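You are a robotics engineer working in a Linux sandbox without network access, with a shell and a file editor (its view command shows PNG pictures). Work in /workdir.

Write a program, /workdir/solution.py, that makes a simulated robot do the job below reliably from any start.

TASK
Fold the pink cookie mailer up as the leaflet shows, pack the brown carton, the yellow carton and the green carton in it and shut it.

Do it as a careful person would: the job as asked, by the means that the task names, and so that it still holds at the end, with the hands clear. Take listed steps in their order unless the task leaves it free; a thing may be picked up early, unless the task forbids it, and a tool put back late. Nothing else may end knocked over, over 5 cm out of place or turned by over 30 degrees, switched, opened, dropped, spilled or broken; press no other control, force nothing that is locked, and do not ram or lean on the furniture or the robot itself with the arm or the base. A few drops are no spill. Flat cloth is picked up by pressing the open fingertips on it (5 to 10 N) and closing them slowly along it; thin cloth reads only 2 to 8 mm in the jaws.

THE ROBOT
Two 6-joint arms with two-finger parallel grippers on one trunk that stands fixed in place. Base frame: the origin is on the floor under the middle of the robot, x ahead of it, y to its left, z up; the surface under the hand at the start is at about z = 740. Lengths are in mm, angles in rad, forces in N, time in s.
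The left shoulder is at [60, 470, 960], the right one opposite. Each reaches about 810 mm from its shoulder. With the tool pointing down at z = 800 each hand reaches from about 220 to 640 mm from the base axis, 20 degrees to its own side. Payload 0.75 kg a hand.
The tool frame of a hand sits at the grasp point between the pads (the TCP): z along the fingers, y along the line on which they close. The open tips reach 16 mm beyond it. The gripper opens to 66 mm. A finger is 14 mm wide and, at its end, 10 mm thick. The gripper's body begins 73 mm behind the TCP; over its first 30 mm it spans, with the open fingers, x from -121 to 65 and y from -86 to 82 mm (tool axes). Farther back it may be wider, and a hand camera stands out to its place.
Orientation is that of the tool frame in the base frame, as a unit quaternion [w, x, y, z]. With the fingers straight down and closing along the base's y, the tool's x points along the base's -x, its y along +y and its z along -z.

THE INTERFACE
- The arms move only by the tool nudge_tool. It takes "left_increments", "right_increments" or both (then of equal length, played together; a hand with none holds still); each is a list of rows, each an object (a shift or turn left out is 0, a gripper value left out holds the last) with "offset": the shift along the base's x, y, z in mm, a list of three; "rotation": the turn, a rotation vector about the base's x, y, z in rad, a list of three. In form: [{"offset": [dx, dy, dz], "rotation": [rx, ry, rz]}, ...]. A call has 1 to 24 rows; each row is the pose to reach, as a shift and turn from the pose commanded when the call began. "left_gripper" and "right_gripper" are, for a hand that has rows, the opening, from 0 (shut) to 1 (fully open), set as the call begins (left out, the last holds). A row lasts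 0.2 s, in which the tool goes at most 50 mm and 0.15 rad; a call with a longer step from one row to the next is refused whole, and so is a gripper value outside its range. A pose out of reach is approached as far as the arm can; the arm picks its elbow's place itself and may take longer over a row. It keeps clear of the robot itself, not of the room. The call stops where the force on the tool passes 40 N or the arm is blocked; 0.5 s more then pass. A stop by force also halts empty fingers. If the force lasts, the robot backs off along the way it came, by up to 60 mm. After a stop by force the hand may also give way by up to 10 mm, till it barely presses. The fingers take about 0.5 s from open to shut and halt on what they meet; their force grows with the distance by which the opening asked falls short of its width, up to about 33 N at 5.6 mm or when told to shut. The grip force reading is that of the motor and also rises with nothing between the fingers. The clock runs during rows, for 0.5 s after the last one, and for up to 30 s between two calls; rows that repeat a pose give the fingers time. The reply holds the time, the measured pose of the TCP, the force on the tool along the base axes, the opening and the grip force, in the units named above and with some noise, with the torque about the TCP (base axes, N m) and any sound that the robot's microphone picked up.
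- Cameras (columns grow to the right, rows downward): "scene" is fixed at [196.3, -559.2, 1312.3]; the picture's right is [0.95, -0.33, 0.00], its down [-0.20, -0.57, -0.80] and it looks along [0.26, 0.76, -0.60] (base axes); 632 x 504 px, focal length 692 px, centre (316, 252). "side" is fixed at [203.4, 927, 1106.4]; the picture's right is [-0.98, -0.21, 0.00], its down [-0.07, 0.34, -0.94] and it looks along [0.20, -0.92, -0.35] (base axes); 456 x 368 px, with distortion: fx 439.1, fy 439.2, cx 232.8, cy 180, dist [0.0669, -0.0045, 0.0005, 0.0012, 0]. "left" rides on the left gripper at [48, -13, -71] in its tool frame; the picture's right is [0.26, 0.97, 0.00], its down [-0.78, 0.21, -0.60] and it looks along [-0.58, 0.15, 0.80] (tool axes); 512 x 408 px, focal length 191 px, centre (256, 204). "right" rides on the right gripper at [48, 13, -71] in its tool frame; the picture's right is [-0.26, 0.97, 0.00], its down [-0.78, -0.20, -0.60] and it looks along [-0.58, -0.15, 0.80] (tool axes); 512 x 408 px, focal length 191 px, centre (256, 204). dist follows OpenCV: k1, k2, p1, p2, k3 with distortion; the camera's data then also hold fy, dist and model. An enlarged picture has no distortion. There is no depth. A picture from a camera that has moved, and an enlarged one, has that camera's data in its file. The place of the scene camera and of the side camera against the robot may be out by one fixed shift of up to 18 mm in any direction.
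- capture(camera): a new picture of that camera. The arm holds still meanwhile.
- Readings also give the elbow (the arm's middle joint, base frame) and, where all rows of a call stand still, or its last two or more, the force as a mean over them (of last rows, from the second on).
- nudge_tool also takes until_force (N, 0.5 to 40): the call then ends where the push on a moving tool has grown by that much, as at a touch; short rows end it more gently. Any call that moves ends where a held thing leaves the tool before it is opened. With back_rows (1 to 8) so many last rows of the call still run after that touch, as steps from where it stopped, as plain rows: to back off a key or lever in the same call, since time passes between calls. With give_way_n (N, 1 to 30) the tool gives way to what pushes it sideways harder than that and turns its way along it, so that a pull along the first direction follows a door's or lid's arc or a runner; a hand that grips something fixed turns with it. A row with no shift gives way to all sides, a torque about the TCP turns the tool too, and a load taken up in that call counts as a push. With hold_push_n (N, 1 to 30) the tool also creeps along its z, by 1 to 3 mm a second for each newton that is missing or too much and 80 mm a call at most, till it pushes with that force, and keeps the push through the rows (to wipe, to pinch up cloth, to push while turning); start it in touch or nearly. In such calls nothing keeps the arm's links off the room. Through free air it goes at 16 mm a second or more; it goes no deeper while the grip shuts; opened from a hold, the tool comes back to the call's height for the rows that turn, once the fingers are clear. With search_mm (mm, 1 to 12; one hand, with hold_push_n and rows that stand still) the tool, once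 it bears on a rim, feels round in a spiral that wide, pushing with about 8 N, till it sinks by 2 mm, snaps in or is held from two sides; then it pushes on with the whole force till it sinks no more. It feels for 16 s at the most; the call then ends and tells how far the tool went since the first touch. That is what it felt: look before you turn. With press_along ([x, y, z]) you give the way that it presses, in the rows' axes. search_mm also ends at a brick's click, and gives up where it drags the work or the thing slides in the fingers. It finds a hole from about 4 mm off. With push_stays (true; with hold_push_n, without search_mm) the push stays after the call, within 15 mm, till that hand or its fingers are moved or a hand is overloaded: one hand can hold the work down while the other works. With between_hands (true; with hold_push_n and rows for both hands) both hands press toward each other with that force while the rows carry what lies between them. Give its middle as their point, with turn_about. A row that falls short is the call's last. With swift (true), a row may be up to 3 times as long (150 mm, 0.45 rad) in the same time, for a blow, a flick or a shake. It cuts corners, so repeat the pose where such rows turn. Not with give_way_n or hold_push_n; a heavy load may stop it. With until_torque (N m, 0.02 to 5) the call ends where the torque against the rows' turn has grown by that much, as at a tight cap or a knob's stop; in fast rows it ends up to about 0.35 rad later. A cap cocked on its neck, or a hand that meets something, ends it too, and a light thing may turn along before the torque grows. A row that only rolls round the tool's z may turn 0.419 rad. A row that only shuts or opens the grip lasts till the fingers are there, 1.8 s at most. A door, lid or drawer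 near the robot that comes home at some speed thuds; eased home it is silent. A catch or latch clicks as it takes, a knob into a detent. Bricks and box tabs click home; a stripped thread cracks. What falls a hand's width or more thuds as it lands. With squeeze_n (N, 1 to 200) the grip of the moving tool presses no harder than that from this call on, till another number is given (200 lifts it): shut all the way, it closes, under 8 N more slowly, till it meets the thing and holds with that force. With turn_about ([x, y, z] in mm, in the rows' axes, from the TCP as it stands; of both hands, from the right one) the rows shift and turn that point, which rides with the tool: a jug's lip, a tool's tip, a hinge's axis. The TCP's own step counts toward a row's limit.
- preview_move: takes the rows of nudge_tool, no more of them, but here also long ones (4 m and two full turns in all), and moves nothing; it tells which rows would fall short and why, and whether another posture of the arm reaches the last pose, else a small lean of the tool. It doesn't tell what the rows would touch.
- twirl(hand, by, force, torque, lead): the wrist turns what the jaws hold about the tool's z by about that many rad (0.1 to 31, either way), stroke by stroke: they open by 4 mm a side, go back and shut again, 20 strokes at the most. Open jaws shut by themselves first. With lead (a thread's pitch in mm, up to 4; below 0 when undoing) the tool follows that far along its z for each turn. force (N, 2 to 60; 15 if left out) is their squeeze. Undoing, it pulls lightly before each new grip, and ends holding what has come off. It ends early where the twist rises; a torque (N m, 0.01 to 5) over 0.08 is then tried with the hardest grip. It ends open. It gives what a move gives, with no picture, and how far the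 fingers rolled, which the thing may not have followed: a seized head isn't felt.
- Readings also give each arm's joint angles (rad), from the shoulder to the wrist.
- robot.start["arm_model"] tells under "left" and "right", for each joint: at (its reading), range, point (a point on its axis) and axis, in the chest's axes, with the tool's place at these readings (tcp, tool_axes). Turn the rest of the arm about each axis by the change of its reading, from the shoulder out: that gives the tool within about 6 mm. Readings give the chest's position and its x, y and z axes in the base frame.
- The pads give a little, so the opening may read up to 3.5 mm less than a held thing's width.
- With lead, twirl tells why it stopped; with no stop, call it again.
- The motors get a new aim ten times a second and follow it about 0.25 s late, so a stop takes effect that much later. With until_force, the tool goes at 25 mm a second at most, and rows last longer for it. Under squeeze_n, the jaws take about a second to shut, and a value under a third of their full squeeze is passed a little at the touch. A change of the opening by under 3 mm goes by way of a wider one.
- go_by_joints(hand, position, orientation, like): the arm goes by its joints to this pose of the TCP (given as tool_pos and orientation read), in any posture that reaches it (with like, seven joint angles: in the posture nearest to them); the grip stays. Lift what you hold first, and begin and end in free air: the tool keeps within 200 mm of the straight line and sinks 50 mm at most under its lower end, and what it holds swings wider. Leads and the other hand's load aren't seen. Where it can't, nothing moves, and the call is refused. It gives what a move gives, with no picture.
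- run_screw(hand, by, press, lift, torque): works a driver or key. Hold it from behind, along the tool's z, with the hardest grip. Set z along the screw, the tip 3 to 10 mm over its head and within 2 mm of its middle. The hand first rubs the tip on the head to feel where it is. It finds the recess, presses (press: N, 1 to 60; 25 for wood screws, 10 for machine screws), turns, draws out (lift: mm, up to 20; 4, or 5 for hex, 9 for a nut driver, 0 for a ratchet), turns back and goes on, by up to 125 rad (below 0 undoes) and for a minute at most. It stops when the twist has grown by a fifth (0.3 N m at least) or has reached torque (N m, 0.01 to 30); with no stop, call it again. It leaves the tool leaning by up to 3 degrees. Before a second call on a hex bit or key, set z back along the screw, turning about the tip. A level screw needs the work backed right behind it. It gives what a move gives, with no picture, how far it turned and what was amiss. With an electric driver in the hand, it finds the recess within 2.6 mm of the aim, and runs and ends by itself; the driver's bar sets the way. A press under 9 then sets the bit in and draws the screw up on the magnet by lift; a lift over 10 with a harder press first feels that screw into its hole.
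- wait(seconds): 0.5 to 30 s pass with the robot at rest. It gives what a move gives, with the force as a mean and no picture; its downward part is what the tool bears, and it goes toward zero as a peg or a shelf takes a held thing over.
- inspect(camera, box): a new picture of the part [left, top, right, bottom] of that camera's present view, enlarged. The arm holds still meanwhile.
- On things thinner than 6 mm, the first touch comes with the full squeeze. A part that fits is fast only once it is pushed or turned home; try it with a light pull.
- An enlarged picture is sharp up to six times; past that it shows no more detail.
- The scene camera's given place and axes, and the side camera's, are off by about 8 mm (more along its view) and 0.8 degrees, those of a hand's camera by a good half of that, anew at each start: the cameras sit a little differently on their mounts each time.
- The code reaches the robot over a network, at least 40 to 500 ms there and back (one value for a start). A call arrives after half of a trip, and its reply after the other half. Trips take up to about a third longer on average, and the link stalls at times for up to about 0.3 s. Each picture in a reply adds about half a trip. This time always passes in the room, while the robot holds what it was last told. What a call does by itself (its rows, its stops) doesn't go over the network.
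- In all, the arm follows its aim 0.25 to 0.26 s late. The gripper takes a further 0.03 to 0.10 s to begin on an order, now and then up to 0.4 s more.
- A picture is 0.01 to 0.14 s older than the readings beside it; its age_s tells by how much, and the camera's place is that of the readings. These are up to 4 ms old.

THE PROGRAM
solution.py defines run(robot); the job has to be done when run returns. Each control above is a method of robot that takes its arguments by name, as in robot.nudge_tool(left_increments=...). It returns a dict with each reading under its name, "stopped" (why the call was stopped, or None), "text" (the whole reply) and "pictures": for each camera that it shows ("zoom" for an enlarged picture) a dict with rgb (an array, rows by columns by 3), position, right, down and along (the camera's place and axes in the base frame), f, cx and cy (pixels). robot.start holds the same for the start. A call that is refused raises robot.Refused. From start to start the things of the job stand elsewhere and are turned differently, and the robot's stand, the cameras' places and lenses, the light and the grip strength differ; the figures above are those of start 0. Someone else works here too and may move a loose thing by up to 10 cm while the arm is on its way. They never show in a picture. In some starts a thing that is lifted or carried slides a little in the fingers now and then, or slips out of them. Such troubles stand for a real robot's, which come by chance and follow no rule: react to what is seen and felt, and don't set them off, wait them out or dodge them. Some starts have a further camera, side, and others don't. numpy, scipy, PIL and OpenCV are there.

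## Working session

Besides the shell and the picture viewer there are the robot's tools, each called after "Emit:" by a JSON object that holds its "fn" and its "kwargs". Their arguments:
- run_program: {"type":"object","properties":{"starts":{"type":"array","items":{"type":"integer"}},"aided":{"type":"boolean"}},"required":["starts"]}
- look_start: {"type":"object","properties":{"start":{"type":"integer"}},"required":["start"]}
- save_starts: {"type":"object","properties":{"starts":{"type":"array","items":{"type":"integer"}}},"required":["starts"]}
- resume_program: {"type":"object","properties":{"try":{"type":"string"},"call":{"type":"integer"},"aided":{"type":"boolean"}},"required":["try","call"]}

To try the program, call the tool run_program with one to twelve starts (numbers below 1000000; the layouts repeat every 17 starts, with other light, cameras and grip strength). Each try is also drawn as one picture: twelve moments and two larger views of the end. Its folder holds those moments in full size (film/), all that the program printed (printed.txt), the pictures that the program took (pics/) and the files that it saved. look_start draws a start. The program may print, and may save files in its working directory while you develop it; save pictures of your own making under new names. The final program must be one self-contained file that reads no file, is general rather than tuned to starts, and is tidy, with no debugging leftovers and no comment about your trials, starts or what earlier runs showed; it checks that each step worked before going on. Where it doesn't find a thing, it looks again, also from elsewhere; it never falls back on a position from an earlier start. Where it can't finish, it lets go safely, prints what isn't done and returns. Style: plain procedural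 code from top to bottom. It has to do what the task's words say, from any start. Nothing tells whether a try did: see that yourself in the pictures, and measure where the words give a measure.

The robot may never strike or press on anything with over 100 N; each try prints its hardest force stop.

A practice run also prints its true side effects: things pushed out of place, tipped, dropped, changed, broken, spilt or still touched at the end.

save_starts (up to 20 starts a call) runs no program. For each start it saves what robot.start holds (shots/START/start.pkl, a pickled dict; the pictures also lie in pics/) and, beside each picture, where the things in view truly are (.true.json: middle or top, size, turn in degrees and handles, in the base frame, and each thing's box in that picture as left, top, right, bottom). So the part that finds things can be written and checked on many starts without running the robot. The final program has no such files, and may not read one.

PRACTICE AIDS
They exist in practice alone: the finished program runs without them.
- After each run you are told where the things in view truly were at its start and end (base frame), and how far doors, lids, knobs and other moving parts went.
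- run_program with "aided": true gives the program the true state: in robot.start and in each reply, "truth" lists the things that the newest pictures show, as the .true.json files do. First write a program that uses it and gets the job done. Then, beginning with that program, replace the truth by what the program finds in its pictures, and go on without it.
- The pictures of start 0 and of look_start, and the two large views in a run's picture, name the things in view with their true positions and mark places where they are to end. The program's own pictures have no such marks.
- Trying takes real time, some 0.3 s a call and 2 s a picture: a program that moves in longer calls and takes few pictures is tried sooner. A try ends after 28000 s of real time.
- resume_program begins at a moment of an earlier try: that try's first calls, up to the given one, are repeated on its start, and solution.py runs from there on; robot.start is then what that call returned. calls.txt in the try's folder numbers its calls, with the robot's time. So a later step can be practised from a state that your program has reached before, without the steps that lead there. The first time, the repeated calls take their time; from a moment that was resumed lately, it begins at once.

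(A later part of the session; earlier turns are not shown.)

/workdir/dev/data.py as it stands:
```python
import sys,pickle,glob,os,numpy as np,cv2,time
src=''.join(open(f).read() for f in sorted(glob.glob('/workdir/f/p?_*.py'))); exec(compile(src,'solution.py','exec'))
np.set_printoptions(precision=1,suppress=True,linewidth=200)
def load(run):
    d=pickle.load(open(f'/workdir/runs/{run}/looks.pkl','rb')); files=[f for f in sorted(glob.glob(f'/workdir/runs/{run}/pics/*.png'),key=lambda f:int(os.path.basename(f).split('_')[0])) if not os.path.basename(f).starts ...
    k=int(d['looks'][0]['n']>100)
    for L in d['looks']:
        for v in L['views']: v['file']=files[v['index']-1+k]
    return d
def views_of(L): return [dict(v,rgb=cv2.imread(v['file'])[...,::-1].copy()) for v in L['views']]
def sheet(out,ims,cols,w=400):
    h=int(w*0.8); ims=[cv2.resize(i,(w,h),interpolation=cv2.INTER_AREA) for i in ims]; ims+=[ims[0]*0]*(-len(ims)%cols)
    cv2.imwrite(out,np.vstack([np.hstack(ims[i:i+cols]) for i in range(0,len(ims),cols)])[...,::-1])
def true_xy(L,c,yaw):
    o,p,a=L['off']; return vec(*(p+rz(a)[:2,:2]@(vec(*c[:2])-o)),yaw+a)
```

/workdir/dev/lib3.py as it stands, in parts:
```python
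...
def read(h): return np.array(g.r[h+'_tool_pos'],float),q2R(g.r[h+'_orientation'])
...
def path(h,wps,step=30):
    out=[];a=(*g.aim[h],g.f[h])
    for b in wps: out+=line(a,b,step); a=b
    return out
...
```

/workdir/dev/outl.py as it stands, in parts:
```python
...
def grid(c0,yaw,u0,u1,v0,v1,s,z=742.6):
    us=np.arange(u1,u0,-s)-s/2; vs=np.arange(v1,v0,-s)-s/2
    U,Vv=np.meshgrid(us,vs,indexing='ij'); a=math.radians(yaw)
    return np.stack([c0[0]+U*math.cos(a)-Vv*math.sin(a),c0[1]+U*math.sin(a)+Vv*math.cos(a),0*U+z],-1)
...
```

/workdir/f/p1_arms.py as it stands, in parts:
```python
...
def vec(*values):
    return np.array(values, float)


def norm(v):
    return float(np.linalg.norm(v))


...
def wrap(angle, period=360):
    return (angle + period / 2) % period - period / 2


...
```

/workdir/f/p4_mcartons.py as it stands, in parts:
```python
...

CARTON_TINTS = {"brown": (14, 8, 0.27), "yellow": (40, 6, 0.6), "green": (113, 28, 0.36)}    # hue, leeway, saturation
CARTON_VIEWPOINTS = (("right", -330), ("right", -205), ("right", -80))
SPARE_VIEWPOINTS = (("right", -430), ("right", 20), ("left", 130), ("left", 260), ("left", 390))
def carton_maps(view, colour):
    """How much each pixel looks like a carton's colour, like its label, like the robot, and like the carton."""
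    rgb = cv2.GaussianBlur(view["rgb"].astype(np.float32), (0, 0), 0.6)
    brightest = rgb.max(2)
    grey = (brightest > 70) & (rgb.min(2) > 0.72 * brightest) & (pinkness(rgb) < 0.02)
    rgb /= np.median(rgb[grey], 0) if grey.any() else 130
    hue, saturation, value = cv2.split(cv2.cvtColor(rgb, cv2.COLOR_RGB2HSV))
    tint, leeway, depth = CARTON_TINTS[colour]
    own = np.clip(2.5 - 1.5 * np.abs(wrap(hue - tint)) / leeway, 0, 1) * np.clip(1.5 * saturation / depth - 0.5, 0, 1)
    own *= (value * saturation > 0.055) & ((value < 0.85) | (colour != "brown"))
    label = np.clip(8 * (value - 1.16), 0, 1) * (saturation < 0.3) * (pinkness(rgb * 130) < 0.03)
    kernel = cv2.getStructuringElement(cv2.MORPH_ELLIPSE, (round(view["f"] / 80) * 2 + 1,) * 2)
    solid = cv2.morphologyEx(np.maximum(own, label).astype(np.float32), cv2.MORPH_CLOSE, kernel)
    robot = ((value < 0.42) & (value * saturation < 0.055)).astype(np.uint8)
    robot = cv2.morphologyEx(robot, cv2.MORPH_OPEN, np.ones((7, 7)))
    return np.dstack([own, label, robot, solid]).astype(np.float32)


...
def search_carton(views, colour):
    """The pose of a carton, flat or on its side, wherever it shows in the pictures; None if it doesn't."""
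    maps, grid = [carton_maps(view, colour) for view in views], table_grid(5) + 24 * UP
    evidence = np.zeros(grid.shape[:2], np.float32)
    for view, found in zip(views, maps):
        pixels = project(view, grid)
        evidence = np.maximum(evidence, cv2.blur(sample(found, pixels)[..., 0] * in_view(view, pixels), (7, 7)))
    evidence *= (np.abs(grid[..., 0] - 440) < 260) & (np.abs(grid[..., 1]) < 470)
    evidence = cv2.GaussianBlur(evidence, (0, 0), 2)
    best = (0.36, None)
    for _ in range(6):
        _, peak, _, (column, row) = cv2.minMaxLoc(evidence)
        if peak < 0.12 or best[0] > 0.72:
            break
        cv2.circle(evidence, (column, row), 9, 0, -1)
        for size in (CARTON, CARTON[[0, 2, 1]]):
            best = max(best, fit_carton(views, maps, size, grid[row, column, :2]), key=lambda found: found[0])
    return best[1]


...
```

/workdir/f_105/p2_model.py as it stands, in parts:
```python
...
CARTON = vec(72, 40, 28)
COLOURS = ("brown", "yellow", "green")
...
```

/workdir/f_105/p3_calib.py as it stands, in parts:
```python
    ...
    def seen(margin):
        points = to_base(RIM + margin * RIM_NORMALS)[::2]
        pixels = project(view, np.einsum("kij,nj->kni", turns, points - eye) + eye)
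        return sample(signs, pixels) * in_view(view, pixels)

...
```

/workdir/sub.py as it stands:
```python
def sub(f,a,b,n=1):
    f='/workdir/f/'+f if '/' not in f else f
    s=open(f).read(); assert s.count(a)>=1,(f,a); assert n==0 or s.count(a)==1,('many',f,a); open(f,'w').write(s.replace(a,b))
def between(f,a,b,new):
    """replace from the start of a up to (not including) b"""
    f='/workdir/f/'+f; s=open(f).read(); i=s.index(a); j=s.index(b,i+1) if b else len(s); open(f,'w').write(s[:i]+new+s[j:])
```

View /workdir/v/s.png

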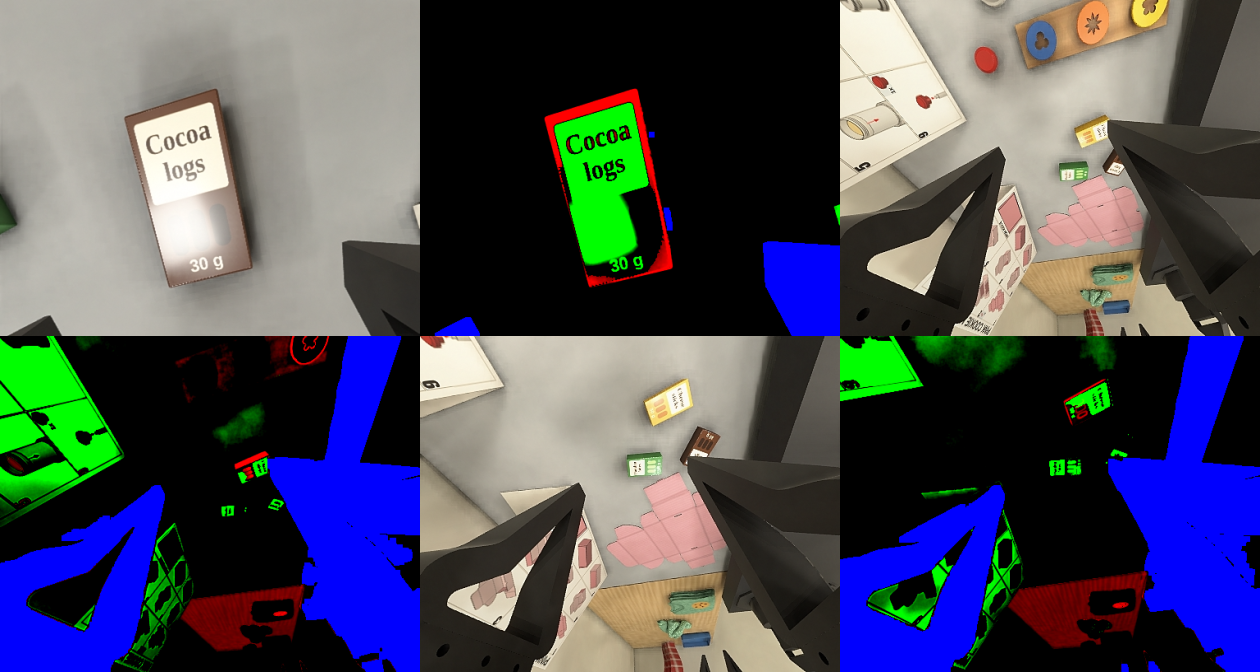

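```bash
cd /workdir && ls -d runs/10[4-9]* runs/11* | tr '\n' ' '; cp -r f f_111; cat > dev/ev_c2.py <<'E'
import sys; sys.path.insert(0,'/workdir/dev')
from data import *
import data
from multiprocessing import Pool
def one(run):
    d=load(run); res=[]; seen={}
    for L in d['looks']:
        if L['kind']!='cartons': continue
        V=views_of(L)
        for c in L['colours']:
            T=L['T'][c+' carton']; tp=true_xy(L,T['centre'],T['yaw']+90)
            key=(c,tuple(T['centre']),len(V))
            if key in seen or len(V)>1 and V[0]['name']!='right': continue
            seen[key]=1
            log=[]; f=data.fit_carton
            def g(*a): r=f(*a); log.append((round(float(r[0]),2),norm(r[1][:2]-tp[:2]))); return r
            data.fit_carton=g; p=search_carton([v for v in V if v['name']=='right'],c); data.fit_carton=f
            good=max([s for s,e in log if e<14]+[0]); bad=max([s for s,e in log if e>=30]+[0])
            res.append((run,L['n'],c,len(V),good,bad,None if p is None else vec(*(p-tp)[:2],wrap(p[2]-tp[2],180)),T['tilt']))
    return res
runs=[os.path.basename(r) for a in sys.argv[1:] for r in sorted(glob.glob('/workdir/runs/'+a))]
R=sum(Pool(2).map(one,runs),[])
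for c in COLOURS:
    for n in (1,3):
        S=[r for r in R if r[2]==c and (r[3]==1)==(n==1)]; E=np.array([r[6] for r in S if r[6] is not None])
        print(c,n,len(S),'good',np.percentile([r[4] for r in S],[0,5,25,50]).round(2).tolist(),'bad',np.percentile([r[5] for r in S],[75,95,100]).round(2).tolist(),'err',E.mean(0),E.std(0))
for r in R:
    if r[4]<0.45 or r[5]>0.33 or r[6] is None or abs(r[6][2])>5: print(*r)
E
python3 - <<'E'
from sub import *
sub('p4_mcartons.py','''CARTON_TINTS = {"brown": (14, 8, 0.27), "yellow": (40, 6, 0.6), "green": (113, 28, 0.36)}    # hue, leeway, saturation
''','''CARTON_TINTS = {    # brightness against the table's, and at that brightness: hue, its leeway, saturation
    "brown": ((0.55, 14, 8, 0.27), (1.0, 14, 8, 0.12)),
    "yellow": ((1.05, 40, 6, 0.6), (1.25, 46, 11, 0.33)),
    "green": ((0.9, 113, 28, 0.36), (1.25, 108, 28, 0.22))}
''')
sub('p4_mcartons.py','''    tint, leeway, depth = CARTON_TINTS[colour]
''','''    levels, *ends = np.transpose(CARTON_TINTS[colour])
    tint, leeway, depth = (np.interp(value, levels, end) for end in ends)
''')
sub('p4_mcartons.py','''((value < 0.85) | (colour != "brown"))''','''((value * saturation < 0.27) | (value < 0.85) | (colour != "brown"))''')
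sub('p4_mcartons.py','peak < 0.12','peak < 0.08')
E
time python3 dev/ev_c2.py '111_*' '104_*' '105_*'
```

```text
runs/104_start0 runs/104_start12 runs/104_start13 runs/104_start15 runs/104_start4 runs/104_start5 runs/104_start8 runs/104_start9 runs/105_start0 runs/105_start12 runs/105_start13 runs/105_start15 runs/105_start4 runs/105_start5 runs/105_start8 runs/105_start9 runs/106_start8 runs/107_start8 runs/108_start8 runs/110_start0 runs/110_start1 runs/110_start2 runs/110_start3 runs/110_start4 runs/110_start5 runs/111_start17 runs/111_start18 runs/111_start19 runs/111_start20 runs/111_start23 runs/111_start24 runs/111_start27 runs/111_start28 multiprocessing.pool.RemoteTraceback: 
"""
Traceback (most recent call last):
  File "/workdir/dev/ev_c2.py", line 6, in one
    d=load(run); res=[]; seen={}
  File "/workdir/dev/data.py", line 6, in load
    k=int(d['looks'][0]['n']>100)
          ~~~~~~~~~~^^^
IndexError: list index out of range
"""

The above exception was the direct cause of the following exception:

Traceback (most recent call last):
  File "/workdir/dev/ev_c2.py", line 22, in <module>
    R=sum(Pool(2).map(one,runs),[])
          ~~~~~~~~~~~^^^^^^^^^^
IndexError: list index out of range

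real	2m15.013s
user	3m45.841s
sys	0m4.384s
```

```bash
cd /workdir && sed -i "s/k=int(d\['looks'\]\[0\]\['n'\]>100)/k=int(bool(d['looks']) and d['looks'][0]['n']>100)/" dev/data.py && time OMP_NUM_THREADS=1 OPENBLAS_NUM_THREADS=1 python3 dev/ev_c2.py '111_*' '104_*'
```

```text
brown 1 24 good [0.9, 0.92, 0.99, 1.0] bad [0.0, 0.0, 0.0] err [-0.8 -0.3 -0.2] [3.1 2.3 0.8]
brown 3 32 good [0.62, 0.63, 0.83, 0.94] bad [0.0, 0.26, 0.27] err [-0.  -0.6 -0. ] [3.2 1.7 1. ]
yellow 1 24 good [0.91, 0.96, 1.0, 1.0] bad [0.0, 0.0, 0.0] err [-0.9 -0.1 -0.3] [3.6 1.9 0.7]
yellow 3 32 good [0.0, 0.0, 0.58, 0.98] bad [0.2, 0.27, 0.3] err [-0.  -0.9 -0.3] [3.5 1.7 1. ]
green 1 22 good [0.93, 0.94, 0.95, 0.99] bad [0.0, 0.0, 0.0] err [-1.7 -0.7 -0.4] [2.7 2.  0.6]
green 3 30 good [0.6, 0.71, 0.83, 0.91] bad [0.0, 0.21, 0.28] err [ 0.4 -1.3 -0.3] [3.  2.1 1. ]
111_start23 117 yellow 3 0 0.18 None 0
104_start0 54 yellow 3 0 0.3 None 0
104_start0 76 yellow 3 0 0.21 None 0
104_start15 51 yellow 3 0 0.21 None 0
104_start15 71 yellow 3 0 0.22 None 0
104_start8 54 yellow 3 0 0.23 None 0
104_start8 119 yellow 3 0 0.22 None 0
104_start9 118 yellow 3 0 0.16 None 0
real	1m37.599s
user	2m47.917s
sys	0m3.152s
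```

```bash
cd /workdir && cat > dev/t1.py <<'E'
import sys; sys.path.insert(0,'/workdir/dev')
from data import *
import data
ims=[]
for run,n,c in (('111_start23',117,'yellow'),('104_start0',54,'yellow'),('104_start8',54,'yellow')):
    d=load(run); L=[L for L in d['looks'] if L['kind']=='cartons' and L['n']==n][0]
    T=L['T'][c+' carton']; tp=true_xy(L,T['centre'],T['yaw']+90); print(tp)
    f=data.fit_carton
    def g(*a): r=f(*a); print('  ',a[3],round(r[0],2),r[1]); return r
    data.fit_carton=g; V=[v for v in views_of(L) if v['name']=='right']; search_carton(V,c); data.fit_carton=f
    print('at truth',f(V,[carton_maps(v,c) for v in V],CARTON,tp[:2]))
    for v in V[:2]:
        m=carton_maps(v,c); ims+=[v['rgb'],(m[...,:3]*255).astype(np.uint8)]
sheet('v/s.png',ims,4,320)
E
python3 dev/t1.py
```

```text
[ 379.2 -250.3   -0.5]
   [580. 360.] 0.14 [574.1 398.1   3. ]
   [580. 360.] 0.14 [568.6 391.3   4. ]
   [455. 360.] 0.17 [475.7 397.4   0. ]
   [455. 360.] 0.16 [481.1 394.1 -15. ]
   [505. 355.] 0.18 [478.4 393.1 -16. ]
   [505. 355.] 0.16 [481.1 393.1 -15. ]
   [625. 370.] 0.14 [613.6 398.    0. ]
   [625. 370.] 0.14 [610.3 392.7   5. ]
   [600. 440.] 0.09 [585.9 412.   63. ]
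   [600. 440.] 0.09 [582.  405.3  53. ]
   [660. 400.] 0.13 [673.4 398.7   6. ]
   [660. 400.] 0.13 [672.1 392.7   5. ]
at truth (np.float64(0.9995359940962358), array([ 380.5, -249.7,   -1. ]))
[ 358.  -156.3  162.5]
   [380. 440.] 0.23 [356. 476. -11.]
   [380. 440.] 0.22 [356.  472.6 -14. ]
   [525. 445.] 0.14 [510.3 478.9 -17. ]
   [525. 445.] 0.17 [501.7 474.4   2. ]
   [645. 445.] 0.3 [680.4 474.4 -42. ]
   [645. 445.] 0.19 [683.1 477.    4. ]
   [575. 445.] 0.12 [549.1 482.4  16. ]
   [575. 445.] 0.14 [563.6 477.    7. ]
   [425. 435.] 0.18 [397.  473.1 -14. ]
   [425. 435.] 0.21 [392.9 471.    8. ]
   [470. 440.] 0.17 [438.  478.1 -14. ]
   [470. 440.] 0.19 [442.7 471.9 -10. ]
at truth (np.float64(0.9926652908325195), array([ 354. , -159.6,  -19. ]))
[579.9 -66.2  52. ]
   [495. 420.] 0.21 [477.1 437.3 -13. ]
   [495. 420.] 0.23 [463.1 430.7 -12. ]
   [425. 405.] 0.23 [430.3 438.3  -9. ]
   [425. 405.] 0.2 [412.3 437.1  -8. ]
   [545. 425.] 0.19 [511. 439. -16.]
   [545. 425.] 0.18 [522.3 428.9  10. ]
   [640. 430.] 0.15 [614.6 438.6   9. ]
   [640. 430.] 0.15 [614.7 432.    7. ]
   [605. 400.] 0.15 [595.1 438.1   0. ]
   [605. 400.] 0.15 [592.4 429.9   7. ]
   [455. 445.] 0.23 [428.9 436.9   4. ]
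   [455. 445.] 0.22 [431.  432.3   7. ]
at truth (np.float64(0.9882463727678571), array([581.9, -66.2,  52. ]))
```

View /workdir/v/s.png

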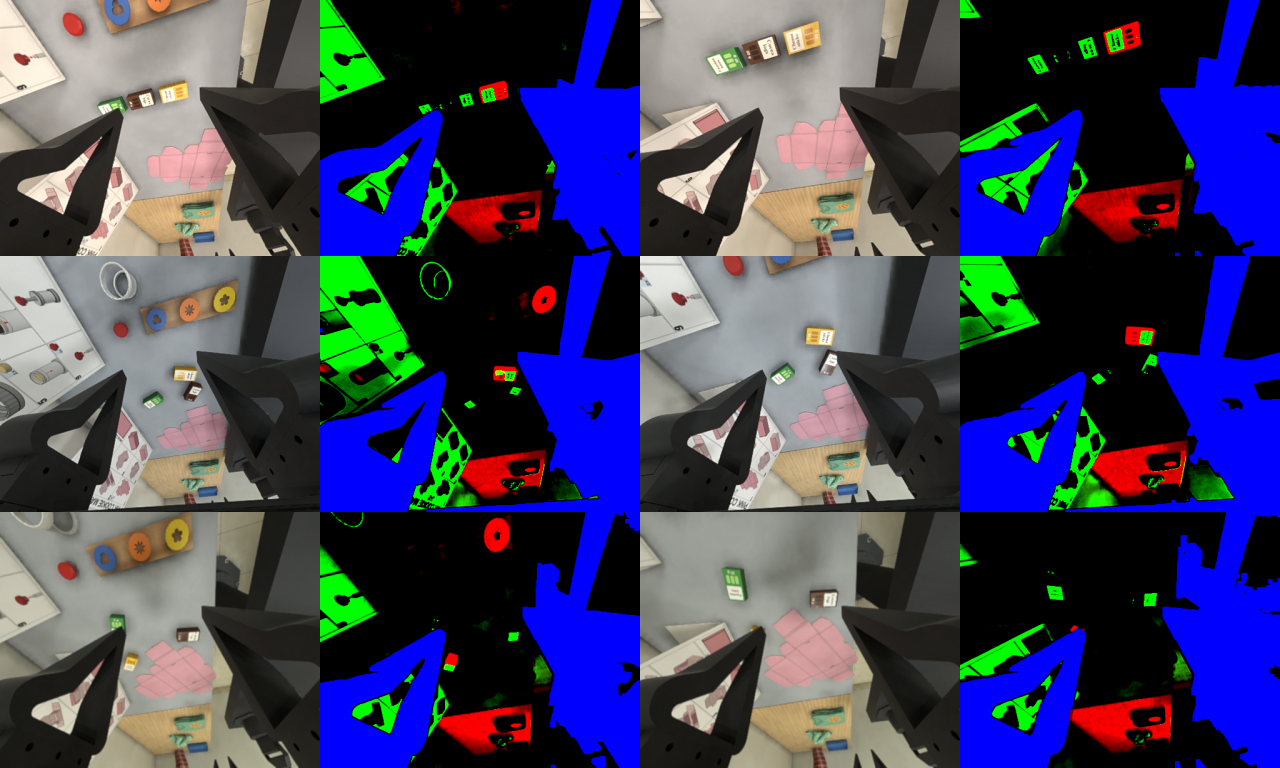

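```bash
cd /workdir && python3 - <<'E'
from sub import *
sub('p4_mcartons.py','''    evidence *= (np.abs(grid[..., 0] - 440) < 260) & (np.abs(grid[..., 1]) < 470)
    evidence = cv2.GaussianBlur(evidence, (0, 0), 2)
''','''    evidence = cv2.morphologyEx(cv2.GaussianBlur(evidence, (0, 0), 2), cv2.MORPH_TOPHAT, np.ones((15, 15)))
    evidence *= (np.abs(grid[..., 0] - 440) < 260) & (np.abs(grid[..., 1]) < 470)
''')
sub('p4_mcartons.py','''    for _ in range(6):
        _, peak''','''    for _ in range(10):
        _, peak''')
sub('p4_mcartons.py','peak < 0.08','peak < 0.06')
E
sed -i 's/r=f(\*a); log.append((round(float(r\[0\]),2),norm(r\[1\]\[:2\]-tp\[:2\])))/r=f(*a); log.append((round(float(r[0]),2),norm(r[1][:2]-tp[:2])))/; s/T\[.tilt.\]))$/T["tilt"],len(log)))/; s/or abs(r\[6\]\[2\])>5:/or abs(r[6][2])>5 or r[8]>6:/' dev/ev_c2.py
time OMP_NUM_THREADS=1 OPENBLAS_NUM_THREADS=1 python3 dev/ev_c2.py '111_*' '104_*'; awk '/==== raise_front/{c++} c>=1 && c<=2' runs/111_start28/trace.txt | grep "scoop_front\|TRUE\|true" | cut -c1-190 | head -24; awk '/==== pack yellow/{c++} c==1' runs/111_start28/trace.txt | cut -c1-150 | head -12
```

```text
brown 1 24 good [0.9, 0.92, 0.99, 1.0] bad [0.0, 0.0, 0.0] err [-0.8 -0.3 -0.2] [3.1 2.3 0.8]
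brown 3 32 good [0.62, 0.63, 0.83, 0.94] bad [0.0, 0.26, 0.31] err [-0.  -0.6 -0. ] [3.2 1.7 1. ]
yellow 1 24 good [0.91, 0.96, 1.0, 1.0] bad [0.0, 0.0, 0.0] err [-0.9 -0.1 -0.3] [3.6 1.9 0.7]
yellow 3 32 good [0.77, 0.82, 0.98, 0.99] bad [0.0, 0.27, 0.28] err [-0.1 -1.  -0.2] [3.3 1.6 0.9]
green 1 22 good [0.93, 0.94, 0.95, 0.99] bad [0.0, 0.0, 0.0] err [-1.7 -0.7 -0.4] [2.7 2.  0.6]
green 3 30 good [0.6, 0.71, 0.83, 0.91] bad [0.0, 0.1, 0.28] err [ 0.4 -1.3 -0.3] [3.  2.1 1. ]
111_start17 51 brown 3 0.63 0.29 [-1.7  1.   1.7] 0 20
111_start20 53 green 3 0.6 0.19 [2.8 1.6 0.7] 0 10
104_start8 54 brown 3 0.62 0.31 [0.7 0.2 2. ] 0 20
104_start8 96 brown 3 0.63 0.24 [0.7 0.1 1. ] 0 20
      true [332.1 138.3  20.7]
      TRUE 
124 t260 scoop_front:1484<raise_front_and_back:1528 r tip[-88.  -34.2  78.1] err[0.7 1.3 1.9] F[-3.3 -3.9  0.4] w65.9 
125 t263 scoop_front:1485<raise_front_and_back:1528 r tip[-84.3 -34.5  12.9] err[ 0.2  1.  -0.3] F[-3.8 -2.7  2.8] w65.9 
126 t264 scoop_front:1486<raise_front_and_back:1528 r tip[-83.1 -35.5   9.9] err[0.5 0.1 0.7] F[-4.5 -3.7  2.6] w65.9 
127 t266 scoop_front:1489<raise_front_and_back:1528 r tip[-82.6 -36.3   5. ] err[ 0.9 -0.9 -2.2] F[3.5 1.4 8.5] w65.5 
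128 t268 scoop_front:1490<raise_front_and_back:1528 l tip[  9.2 -17.8   6.9] err[-3.1  2.4 -3.3] F[ 9.1  2.2 15.9] w0.1 r tip[-76.6 -37.9   5.3] err[-0.  -2.4 -1.9] F[-2.5  5.  18.8] w66.0 
129 t272 scoop_front:1494<raise_front_and_back:1528 l tip[  9.3 -17.7   6.9] err[-3.   2.4 -3.2] F[ 1.9  0.4 12.2] w0.1 r tip[-36.4 -45.9  57.1] err[ 7.3 -5.4 -1.2] F[-5.5 -3.5  1.6] w65.9 
130 t274 scoop_front:1496<raise_front_and_back:1528 l tip[  7.5 -18.2   6.8] err[-4.7  1.9 -3.4] F[ 6.6 -0.2 12. ] w0.1 r tip[  0.3 -56.9  40.1] err[10.8 -9.3 -1. ] F[-7.  -4.4  1.6] w65.9 
131 t278 scoop_front:1497<raise_front_and_back:1528 l tip[  8.4 -17.8   6.8] err[-3.9  2.3 -3.3] F[-3.7  0.9  5.1] w0.1 r tip[-77.9 -32.4 105.8] err[-1.2  3.1 -0.4] F[-0.5  0.2 -2.7] w65.9 
      true [332.1 138.3  20.7]
      TRUE 
136 t286 scoop_front:1484<raise_front_and_back:1528 r tip[-87.2 -35.3  76.4] err[1.5 0.2 0.2] F[-4.3 -2.7  0.6] w65.9 
137 t289 scoop_front:1485<raise_front_and_back:1528 r tip[-84.3 -35.3  13.4] err[0.2 0.2 0.3] F[-3.8 -2.8  1.7] w65.9 
138 t290 scoop_front:1486<raise_front_and_back:1528 r tip[-83.1 -35.4   9.8] err[0.4 0.1 0.6] F[-2.9 -4.3  2. ] w65.9 
139 t292 scoop_front:1489<raise_front_and_back:1528 r tip[-83.1 -36.4   5.4] err[ 0.4 -0.9 -1.8] F[ 5.6  2.2 11.6] w65.3 
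140 t294 scoop_front:1490<raise_front_and_back:1528 l tip[  8.7 -17.9   6.6] err[-3.5  2.2 -3.5] F[10.7 -2.7 12.2] w0.1 r tip[-75.6 -37.2   5.7] err[ 0.9 -1.7 -1.6] F[-4.1  4.4 19.3] w66.0 
141 t298 scoop_front:1494<raise_front_and_back:1528 l tip[  8.9 -16.9   6.4] err[-3.2  3.2 -3.7] F[-0.   2.4 12.7] w0.1 r tip[-37.6 -45.3  56.7] err[ 6.1 -4.8 -1.5] F[-5.6 -3.2  1.7] w65.9 
142 t300 scoop_front:1496<raise_front_and_back:1528 l tip[  7.2 -18.2   6.9] err[-4.9  1.9 -3.3] F[ 5.7  0.5 16.6] w0.1 r tip[ -0.9 -57.4  38.7] err[ 9.5 -9.8 -2.4] F[-6.2 -4.   1.1] w65.9 
143 t304 scoop_front:1497<raise_front_and_back:1528 l tip[  7.6 -18.7   7.1] err[-4.5  1.5 -3. ] F[-3.3  1.1  5.5] w0.1 r tip[-77.7 -34.8 104.2] err[-0.9  0.7 -2. ] F[-1.6 -0.1 -3.1] w65.9 
      true [333.  137.3  21.7]
      TRUE 
148 t312 scoop_front:1484<raise_front_and_back:1528 r tip[-88.3 -35.5  74.9] err[ 0.4 -0.  -1.3] F[-5.  -3.7  0.4] w65.9 
149 t314 scoop_front:1485<raise_front_and_back:1528 r tip[-84.3 -35.5  13.9] err[0.2 0.  0.7] F[-2.2 -3.1  1.8] w65.9 
==== pack yellow
520 t976 take_carton:1850<set_aside:1892 l tip[-61.1 321.3 245.7] err[ 0.6 -1.6 -0.3] F[-1.8  0.9 -2.3] w65.9 r tip[ 181.6 -325.5  151.7] err[ 2.8 -0.
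521 t977 take_carton:1851<set_aside:1892 r tip[ 181.3 -326.7  127.5] err[ 2.5 -1.5  2.5] F[0.6 0.8 1.6] w65.6 
523 t979 take_carton:1853<set_aside:1892 r tip[ 180.  -324.6   42.6] err[ 2.2 -1.5  2.6] F[1.4 0.  2.1] w55.7 
524 t981 settle:383<take_carton:1854 r tip[ 178.6 -322.9   39.4] err[ 0.7  0.2 -0.6] F[-0.2 -0.3  2.5] w55.7 
525 t982 take_carton:1855<set_aside:1892 r tip[ 178.4 -322.4   15.9] err[0.6 0.7 0.9] F[1.2 0.3 2.2] w55.7 
526 t984 take_carton:1857<set_aside:1892 r tip[ 177.3 -323.1   13.3] err[-0.5 -0.  -1.7] F[ 0.1 -1.1  4.7] w38.7 
527 t985 take_carton:1858<set_aside:1892 r tip[ 177.3 -323.1   13.3] err[-0.5 -0.  -1.7] F[1.1 0.2 5.6] w38.8 
528 t986 take_carton:1861<set_aside:1892 r tip[ 177.6 -321.6   84.4] err[-0.2  1.5 -0.6] F[-0.7  0.5 -3.2] w38.8 
529 t992 set_aside:1894<pack:1905 r tip[ 185.6 -263.4   84.3] err[-0.5  0.6 -0.7] F[-7.8 -3.6 -0.2] w38.8 
530 t993 set_aside:1895<pack:1905 r tip[ 185.3 -263.4   26.5] err[-0.7  0.5 -0.5] F[2.4 0.2 2. ] w38.8 
531 t994 set_aside:1896<pack:1905 r tip[ 185.1 -263.6   14.5] err[-0.9  0.4 -1.5] F[-0.9  0.1  3.8] w38.8 
real	1m27.138s
user	2m28.797s
sys	0m3.327s
```

```bash
cd /workdir && for s in 17 18 19 20 23 24 27 28; do echo == $s $(grep "^cal" runs/111_start$s/printed.txt); awk '/==== raise_front/{c++} c>=1' runs/111_start$s/trace.txt | grep -B40 -m1 "raise_front_and_back:153[0-9]" >/dev/null; python3 - <<E
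import re
L=open('runs/111_start$s/trace.txt').read().split('\n'); out=''; tr=''; est=''
for i,l in enumerate(L):
    if l.startswith('      true'): tr=l.strip()[5:]
    if l.startswith('      ') and l.endswith(']') and 'true' not in l: est=l[l.rfind('['):]
    m=re.search(r'scoop_front:(1486|1489|1490|1494)',l)
    if m:
        r=l[l.rfind(' r tip'):]; v=[np for np in re.findall(r'\[([^\]]*)\]',r)]; v=[[float(x) for x in a.split()] for a in v]
        if m[1]=='1486': out+=f'\n  {tr} {est}'
        out+=f' | {v[0][0]:.1f},{v[0][2]:.1f} e{v[1][0]:.1f} F{v[2][0]:.0f},{v[2][2]:.0f}'
print(out[1:])
E
done
```

```text
== 17 cal 45 132.7 [290.1 255.2 9.3] ['scene', 'side'] off [4.1 3.2] 0.3
  [316.8 148.3  23.3] [314.7 147.9  23.5] | -83.3,8.7 e0.3 F-4,2 | -84.3,4.9 e-0.7 F2,10 | -76.9,4.5 e-0.3 F-2,19 | -37.4,56.4 e6.4 F-6,1
  [317.8 147.3  24.3] [314.7 146.9  24.1] | -83.4,9.6 e-0.1 F-4,2 | -47.6,52.8 e-3.5 F-11,1
== 18 cal 48 112.2 [307.1 154.2 14.8] ['scene', 'side'] off [-1.9 0.2] -0.2
  [317.  136.1  23.8] [316.7 137.4  23.8] | -81.3,8.9 e2.2 F-5,2 | -83.3,3.6 e0.2 F3,7 | -77.6,3.6 e-1.0 F-2,22 | -37.9,55.8 e5.9 F-5,2
  [318.  137.1  23.8] [316.6 138.7  24.1] | -81.9,8.6 e0.2 F-4,1 | -46.2,46.3 e-2.2 F-11,3
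== 19 cal 47 121.5 [308.4 143.8 8.3] ['scene', 'side'] off [0.4 3.8] 0.3
  [316.4 136.8  23.3] [314.9 136.3  23.5] | -83.6,9.9 e-0.3 F-4,2 | -83.9,6.3 e-0.6 F1,7 | -78.0,5.2 e-1.6 F-8,20 | -37.6,55.9 e5.9 F-7,1
  [316.4 136.8  24.3] [314.1 137.4  23.9] | -82.7,9.6 e-0.4 F-4,2 | -47.1,48.5 e-3.2 F-11,2
== 20 cal 47 155.4 [348.5 195.6 20.3] ['scene', 'side'] off [ 4.5 -0.4] -0.7
  [318.9 139.   24.3] [319.2 141.   24.5] | -82.6,8.7 e0.7 F-5,3 | -84.9,2.9 e-1.6 F-0,7 | -80.3,2.3 e-3.8 F-13,20 | -37.1,57.6 e6.4 F-7,-0
  [319.9 138.9  24.3] [320.1 141.5  24.9] | -82.7,9.1 e-0.0 F-4,2 | -47.4,52.1 e-3.6 F-10,2
== 23 cal 47 108.0 [303.4 133.4 -13.5] ['scene', 'side'] off [8.4 0.4] -0.5
  [322.4 133.2  22.5] [322.4 131.7  22.3] | -82.4,9.7 e1.0 F-4,2 | -84.1,5.3 e-0.6 F2,8 | -77.0,5.3 e-0.5 F-8,20 | -36.9,56.8 e6.9 F-6,0
  [323.4 133.2  22.5] [322.6 132.9  22.3] | -79.8,13.7 e0.6 F-5,2 | -45.5,43.3 e-1.5 F-10,1
== 24 cal 47 106.6 [251.1 120. 8. ] ['scene', 'side'] off [2.1 5. ] 1.0
  [315.8 136.1  22. ] [316.  135.1  22.3] | -82.4,8.8 e1.0 F-6,2 | -83.4,5.2 e0.1 F4,10 | -79.7,4.6 e-3.2 F-8,22 | -38.4,56.2 e5.3 F-6,2
  [314.8 135.1  23. ] [313.8 135.2  22.7] | -80.4,14.9 e-0.8 F-5,2 | -46.0,45.0 e-2.0 F-12,3
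== 27 cal 47 109.7 [290.4 47.1 7.3] ['scene', 'side'] off [ 5.4 -1.9] 0.3
  [322.  123.2  23.3] [322.2 121.8  23. ] | -82.7,8.3 e0.8 F-5,3 | -82.3,6.5 e1.2 F1,9 | -78.5,4.8 e-1.9 F-6,25 | -40.2,53.7 e3.7 F-4,0
  [323.  122.2  24.3] [321.9 121.9  23.8] | -83.1,9.1 e-0.2 F-5,2 | -47.7,49.5 e-3.6 F-12,1
== 28 cal 46 112.4 [350. 137.2 -22.3] ['scene', 'side'] off [8. 0.2] -0.3
  [332.1 138.3  20.7] [330.7 137.4  21.1] | -83.1,9.9 e0.5 F-4,3 | -82.6,5.0 e0.9 F4,8 | -76.6,5.3 e-0.0 F-2,19 | -36.4,57.1 e7.3 F-6,2
  [332.1 138.3  20.7] [330.7 137.4  21.5] | -83.1,9.8 e0.4 F-3,2 | -83.1,5.4 e0.4 F6,12 | -75.6,5.7 e0.9 F-4,19 | -37.6,56.7 e6.1 F-6,2
  [333.  137.3  21.7] [330.3 137.3  22.2] | -83.2,8.1 e0.3 F-3,2 | -83.2,5.3 e0.2 F2,8 | -75.8,4.7 e0.7 F-2,20 | -36.6,56.6 e7.1 F-7,1
  [335.  137.3  22.7] [333.5 136.1  22.9] | -82.6,10.3 e0.8 F-4,2 | -84.9,5.4 e-1.4 F0,8 | -77.3,4.9 e-0.8 F-4,20 | -38.1,56.5 e5.7 F-7,1
  [332.  135.3  22.7] [329.8 135.1  23.1] | -83.2,9.9 e0.2 F-4,2 | -85.0,5.0 e-1.5 F-1,7 | -76.7,5.2 e-0.2 F-1,22 | -39.1,56.0 e4.6 F-6,2
  [333.  135.3  22.7] [331.9 135.   23.8] | -83.5,9.9 e-0.1 F-3,1 | -84.0,5.0 e-0.5 F0,9 | -76.8,5.4 e-0.3 F-2,19 | -37.8,56.9 e5.9 F-7,1
  [334.  136.3  23.7] [332.6 135.2  24.6] | -84.1,8.4 e-0.6 F-5,2 | -84.3,4.5 e-0.7 F4,12 | -77.3,5.2 e-0.7 F-6,18 | -38.0,57.4 e5.7 F-7,1
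  [332.  135.3  23.7] [330.7 134.8  24.8] | -83.2,9.5 e-0.4 F-5,1 | -47.4,48.4 e-3.4 F-12,1
```

```bash
cd /workdir && cat f/p4_look.py
```

```text
# ---------------------------------------------------------------- fitting the mailer to pictures
#
# A shape is the mailer's x, y and yaw, followed by the angles of its folds.

NAMES = list(PANELS)
OUTLINES = [np.array(panel[3]) for panel in PANELS.values()]
CORNERS = np.array([(*corner, CARD / 2) for outline in OUTLINES for corner in outline])
CORNER_PANELS = np.array([i for i, outline in enumerate(OUTLINES) for _ in outline])
FOLD_RANGES = np.array([(-45 if "ear" in name else -3, 93 if name.split()[-1] in ("back", "outer") else 125)
                        for name in NAMES])
ROLLS = ((0, 0), (15, 8), (33, 68), (55, 25), (50, 95), (70, 110), (92, 87), (97, 45))
EDGES = panel_edges(6)
EDGE_PANELS = np.array([NAMES.index(edge[0]) for edge in EDGES])
EDGE_POINTS, EDGE_NORMALS, EDGE_KINDS = (np.array([edge[i] for edge in EDGES]) for i in (1, 2, 3))


def hangs_on(name, other):
    return name is not None and (name == other or hangs_on(PANELS[name][0], other))


HANGS_ON = np.array([[hangs_on(name, other) for other in NAMES] for name in NAMES])


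def draw_blank():
    """A map of the flat blank, 1 mm to the cell with the origin at (300, 300): each cell's panel, or -1."""
    cells = np.full((600, 600), -1, np.int16)
    for i, outline in enumerate(OUTLINES):
        cv2.fillPoly(cells, [np.round(outline + 300).astype(np.int32)], i)
    return cells


BLANK = draw_blank()


def shape_now():
    return np.r_[frame(), [job.angles[name] for name in NAMES[1:]]]


def unfold(shape):
    """The turns and shifts that take the panels from the flat blank to their places in the base frame."""
    turns, shifts = map(np.array, zip(*panel_frames(dict(zip(NAMES[1:], shape[3:]))).values()))
    return rz(shape[2]) @ turns, shifts @ rz(shape[2]).T + vec(*shape[:2], TABLE)


def prepare(view):
    """Adds to a view what the fit needs: where it shows card, and the tones whose steps are edges."""
    pink, hidden = pinkness(view["rgb"]), robot_mask(view)
    plain, card = np.median(pink[pink < 0.045]), np.median(np.r_[pink[pink > 0.06], 0.1])
    pink = (pink - plain) / (card - plain)
    hidden *= cv2.blur(pink, (3, 3)) < 0.45
    grey = np.log(cv2.GaussianBlur(view["rgb"].astype(np.float32).mean(2), (0, 0), 0.7) + 10)
    view["card"] = (np.clip(5 * pink - 2.2, -1, 1) * (1 - hidden)).astype(np.float32)
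    view["coarse"] = cv2.resize(view["card"], None, fx=0.5, fy=0.5, interpolation=cv2.INTER_AREA)
    view["tones"] = np.dstack([np.minimum(pink, 0.9), grey, hidden]).astype(np.float32)
    view["scale"] = norm(view["position"] - to_base((0, 0, 30))) / view["f"]


def cover(view, turns, shifts):
    """The area of card less the area of anything else that a picture shows within the mailer's outline."""
    mask = np.zeros(view["coarse"].shape, np.uint8)
    pixels = project(view, np.einsum("nij,nj->ni", turns[CORNER_PANELS], CORNERS) + shifts[CORNER_PANELS])
    pixels = np.clip(4 * pixels - 4, -1e5, 1e5).astype(np.int32)
    for panel in range(len(NAMES)):
        cv2.fillPoly(mask, [pixels[CORNER_PANELS == panel]], 1, shift=3)
    return cv2.mean(view["coarse"], mask)[0] * cv2.countNonZero(mask) * 4 * view["scale"] ** 2


def edges_in_sight(view, turns, shifts, wanted):
    """The wanted edge points that a camera has in sight: their panels, places, pixels and normals."""
    eyes = np.einsum("pi,pij->pj", view["position"] - shifts, turns)
    panels, flat, outward = EDGE_PANELS[wanted], EDGE_POINTS[wanted], EDGE_NORMALS[wanted]
    inside = eyes[panels, 2] > CARD / 2
    flat[:, 2] = CARD * inside
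    points = np.einsum("nij,nj->ni", turns[panels], flat) + shifts[panels]
    local = (points - shifts[:, None]) @ turns
    rays = eyes[:, None] - local
    share = (CARD / 2 - local[..., 2]) / (rays[..., 2] + 1e-9)
    cells = np.clip(local[..., :2] + share[..., None] * rays[..., :2] + 300.5, 0, 599).astype(int)
    covered = (BLANK[cells[..., 1], cells[..., 0]] == np.arange(len(NAMES))[:, None]) & (share > 0.002)
    steep = np.abs(eyes[:, 2]) > 0.1 * np.linalg.norm(view["position"] - job.origin)
    kinds = EDGE_KINDS[wanted]
    ok = ~covered.any(0) & steep[panels] & (kinds != "slit") & ((kinds == "rim") | ~inside)
    outward = np.einsum("nij,nj->ni", turns[panels], outward)[ok]
    panels, points = panels[ok], points[ok]
    pixels, normals = edge_normals(view, points, np.cross(outward, turns[panels, :, 2]), outward)
    ok = in_view(view, pixels)
    return panels[ok], points[ok], pixels[ok], normals[ok]


def edge_matches(view, pixels, normals, span):
    """The best edge within span mm along each normal: its offset in pixels, and its strength from -1 to 1."""
    steps = np.arange(-round(span / view["scale"]) - 2, round(span / view["scale"]) + 3)
    pink, grey, hidden = sample(view["tones"], pixels[:, None] + normals[:, None] * steps[:, None]).transpose(2, 0, 1)
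    strength = np.clip(pink[:, :-2] - pink[:, 2:], 0, None) / 0.3
    strength += np.minimum(np.abs(grey[:, :-2] - grey[:, 2:]) / 0.12, 1)
    strength *= np.clip(3 * pink[:, :-2] - 0.5, 0, 1) * (1 - 0.3 * np.abs(steps[1:-1]) / steps[-2])
    rows, best = np.arange(len(pixels)), strength[:, 1:-1].argmax(1) + 1
    before, peak, after = (strength[rows, best + k] for k in (-1, 0, 1))
    offset = steps[1:-1][best] + np.clip((after - before) / (2 * (2 * peak - before - after) + 1e-6), -0.5, 0.5)
    return offset, np.clip(2 * peak - 1, -1, 1) * (hidden.max(1) < 0.5)


def fit_of(views, shape, panel=0):
    """How well a shape suits the pictures, by its outline and by the edges that hang on one panel."""
    turns, shifts = unfold(shape)
    total = 0
    for view in views:
        _, _, pixels, normals = edges_in_sight(view, turns, shifts, HANGS_ON[EDGE_PANELS, panel])
        total += cover(view, turns, shifts)
        if len(pixels):
            total += 24 * edge_matches(view, pixels, normals, 2.5)[1].sum()
    return total


def search_pose(views, shape):
    """The shape moved to where most of its panels fall on card in the pictures."""
    rows, columns = np.nonzero(BLANK[::17, ::17] >= 0)
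    panels, flat = BLANK[::17, ::17][rows, columns], np.c_[columns * 17 - 300, rows * 17 - 300, 0 * rows]
    turns, shifts = unfold(np.r_[0, 0, 0, shape[3:]])
    points = np.einsum("nij,nj->ni", turns[panels], flat) + shifts[panels]
    pose = shape[:3]
    for step, count, turn, turn_count in ((20, 6, 10, 4), (6, 3, 3, 3), (2.5, 2, 1.2, 2)):
        ticks = step * np.arange(-count, count + 1)
        places = pose[:2] + np.array(list(itertools.product(ticks, ticks)))
        found = []
        for yaw in pose[2] + turn * np.arange(-turn_count, turn_count + 1):
            moved = points @ rz(yaw).T + np.c_[places, np.zeros(len(places))][:, None]
            scores = -0.02 * np.linalg.norm(places - shape[:2], axis=1)
            for view in views:
                pixels = project(view, moved)
                scores = scores + ((sample(view["card"], pixels) - 0.4) * in_view(view, pixels)).sum(1)
            found.append((scores.max(), *places[scores.argmax()], yaw))
        pose = np.array(max(found)[1:])
    return np.r_[pose, shape[3:]]


def scan_fold(views, shape, panel, expected, whole_side=False):
    """The shape with one fold at the angle that suits best; leaving the expected angle has to be earned."""
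    folds = slice(panel + 2, panel + (5 if whole_side else 3))
    if whole_side:
        angles = [(outer, *roll) for outer in (0, 15, 30, 41, 48, 55, 70, 90) for roll in ROLLS]
    else:
        angles = np.arange(*FOLD_RANGES[panel], 6)
    trials = [np.r_[shape[:folds.start], a, shape[folds.stop:]] for a in (shape[folds], expected[folds], *angles)]
    stake = 100 if NAMES[panel] in job.changed else 550
    return max(trials, key=lambda trial: fit_of(views, trial, panel)
               - stake * min(1, np.abs(trial - expected)[folds].max() / 15))


def support(views, shape):
    """For each panel: how many points of its edges and of those that hang on it do show, and how many don't."""
    turns, shifts = unfold(shape)
    shown, missing = np.zeros((2, len(NAMES)))
    for view in views:
        panels, _, pixels, normals = edges_in_sight(view, turns, shifts, EDGE_PANELS >= 0)
        if len(panels):
            strength = edge_matches(view, pixels, normals, 3)[1]
            shown += (strength > 0) @ HANGS_ON[panels].astype(int)
            missing += (strength < 0) @ HANGS_ON[panels].astype(int)
    return shown, missing


def refine(views, shape, spans=(9, 6, 4, 2.5, 2.5)):
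    """Draws a shape onto the edges near it; each camera may look a little aside."""
    start, count = shape, len(shape)
    spread = np.r_[20, 20, 10, np.full(count - 3, 5)]
    spread = np.r_[spread, np.repeat([0.4 if view["name"] in HANDS else 2.5 for view in views], 2)]
    x = np.r_[shape, np.zeros(2 * len(views))]
    for span in spans:
        turns, shifts = unfold(x[:count])
        axes = np.array([UP] + [turn @ vec(*PANELS[name][2], 0) for name, turn in zip(NAMES[1:], turns[1:])])
        pivots = np.array([shifts[0]] + [turn @ vec(*PANELS[name][1], CARD / 2) + shift
                                         for name, turn, shift in zip(NAMES[1:], turns[1:], shifts[1:])])
        slopes, misses = [], []
        for i, view in enumerate(views):
            panels, points, pixels, normals = edges_in_sight(view, turns, shifts, EDGE_PANELS >= 0)
            if len(panels):
                aside = slice(count + 2 * i, count + 2 * i + 2)
                offset, strength = edge_matches(view, pixels + x[aside] / view["scale"], normals, span)
                gain = np.einsum("knj,nj->nk", project(view, points + np.eye(3)[:, None]) - pixels, normals)
                swings = np.radians(np.cross(axes, points[:, None] - pivots)) * HANGS_ON[panels, :, None]
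                slope = np.zeros((len(panels), len(x)))
                slope[:, :count] = np.c_[gain[:, :2], np.einsum("npk,nk->np", swings, gain)] * view["scale"]
                slope[:, aside] = normals
                slopes.append(slope[strength > 0])
                misses.append(offset[strength > 0] * view["scale"])
        if not slopes:
            break
        slope, miss, step = np.vstack(slopes), np.concatenate(misses), np.zeros(len(x))
        for _ in range(4):
            weight = 0.3 / (1 + ((miss - slope @ step) / (span / 3)) ** 2) ** 2
            step = np.linalg.solve(slope.T * weight @ slope + np.diag(spread ** -2.0), slope.T * weight @ miss
                                   + (np.r_[start, np.zeros(2 * len(views))] - x) / spread ** 2)
        x = x + step
        x[3:count] = np.clip(x[3:count], *FOLD_RANGES[1:].T)
    return x[:count]


def best_place(views, shape):
    """The shape refined where it is, or at another place if it suits badly there."""
    trials = [refine(views, shape)]
    shown, missing = support(views, trials[0])
    if shown[0] < 4 * missing[0] + 20:
        trials.append(refine(views, search_pose(views, shape)))
    return max(trials, key=lambda trial: fit_of(views, trial))


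def fit_mailer(views):
    """The shape that the pictures show, starting from the one expected."""
    expected = shape_now()
    shape = best_place(views, expected)
    for turn in range(3):
        before = shape.copy()
        shown, missing = support(views, shape)
        for panel, name in list(enumerate(NAMES))[1:]:
            side, _, part = name.partition(" ")
            outer = shape[NAMES.index(side + " outer") + 2] if part else 0
            if part in ("top", "inner", "front ear", "back ear") and outer > 78:
                shape[panel + 2] = 90
            elif "ear" in part and outer > 30:
                shape[panel + 2] = expected[panel + 2]
            elif missing[panel] > 0.3 * shown[panel] + 2 or name in job.changed and turn == 0:
                if name.endswith("outer"):
                    shape = scan_fold(views, shape, panel, expected, whole_side=True)
                shape = scan_fold(views, shape, panel, expected)
                shown, missing = support(views, shape)
        if np.abs(shape - before).max() < 4:
            break
        shape = best_place(views, shape)
    return refine(views, shape, (4, 2.5, 2.5))


# ---------------------------------------------------------------- looking at the mailer

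def viewpoint(hand, busy=False):
    """A pose from which a hand's camera has a free view of the mailer; busy: the other hand is at work."""
    s, other = SIDE[hand], OTHER[hand]
    place, axes, _ = arms[other].aim
    obstacles = hand_points(other, arms[other].opening) @ axes.T + place + (0 if busy else 1000 * UP)
    for turn, lean, distance in ((35, 30, 300), (20, 35, 310), (0, 38, 320), (-20, 38, 320), (0, 45, 370)):
        axes = rz(s * turn) @ tool_axes(hand, 0, lean, -90)
        ray = rz(s * turn) @ vec(0, -s * sin(lean + 13), -cos(lean + 13))
        pose = (to_base((10, 0, 50)) - distance * ray - axes @ arms[hand].mount[0], axes, ZERO)
        q = posture(hand, *pose[:2])
        if q is not None and q[4] > 0.35 and room(hand, pose, OPEN, obstacles) > 45:
            return pose
    return parked(hand)


def expect(angles):
    job.angles.update(angles)
    job.changed.update(angles)


def views_of_mailer(cameras):
    points = mailer_points()
    points = np.vstack([points + 25 * way for way in np.vstack([np.eye(3), -np.eye(3)])])
    views = [picture(name, points) for name in cameras]
    return [view for view in views if view]


def track(views):
    """Takes the mailer's shape from the pictures; tells whether they show it well, and about where expected."""
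    for view in views:
        prepare(view)
    shape = fit_mailer(views)
    shown, missing = support(views, shape)
    if shown[0] < 1.5 * missing[0] + 40:
        return False
    near = distance_from(shape[:3]) < 45
    set_frame(*shape[:3])
    job.angles.update(zip(NAMES[1:], shape[3:]))
    if near:
        job.changed = set()
    return near


def look(hands=HANDS):
    """Finds how the mailer stands; where it isn't found, the next pictures take in the whole table."""
    cameras = [name for name in job.trusted if name in hands or name not in HANDS]
    for turn in range(4):
        swing({hand: viewpoint(hand, len(hands) == 1) for hand in hands}, {hand: OPEN for hand in hands})
        if track([picture(name) for name in cameras] if turn % 2 else views_of_mailer(cameras)):
            return
    need(False, "the mailer isn't to be seen as expected")


def confirm(hand):
    """A quick look that the mailer hasn't been moved while the hand was on its way."""
    views = views_of_mailer([hand, "scene"])
    for view in views:
        prepare(view)
    shape = best_place(views, shape_now())
    shown, missing = support(views, shape)
    need(distance_from(shape[:3]) < 14 or shown[0] < 3 * missing[0] + 40, "the mailer has been moved")
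```

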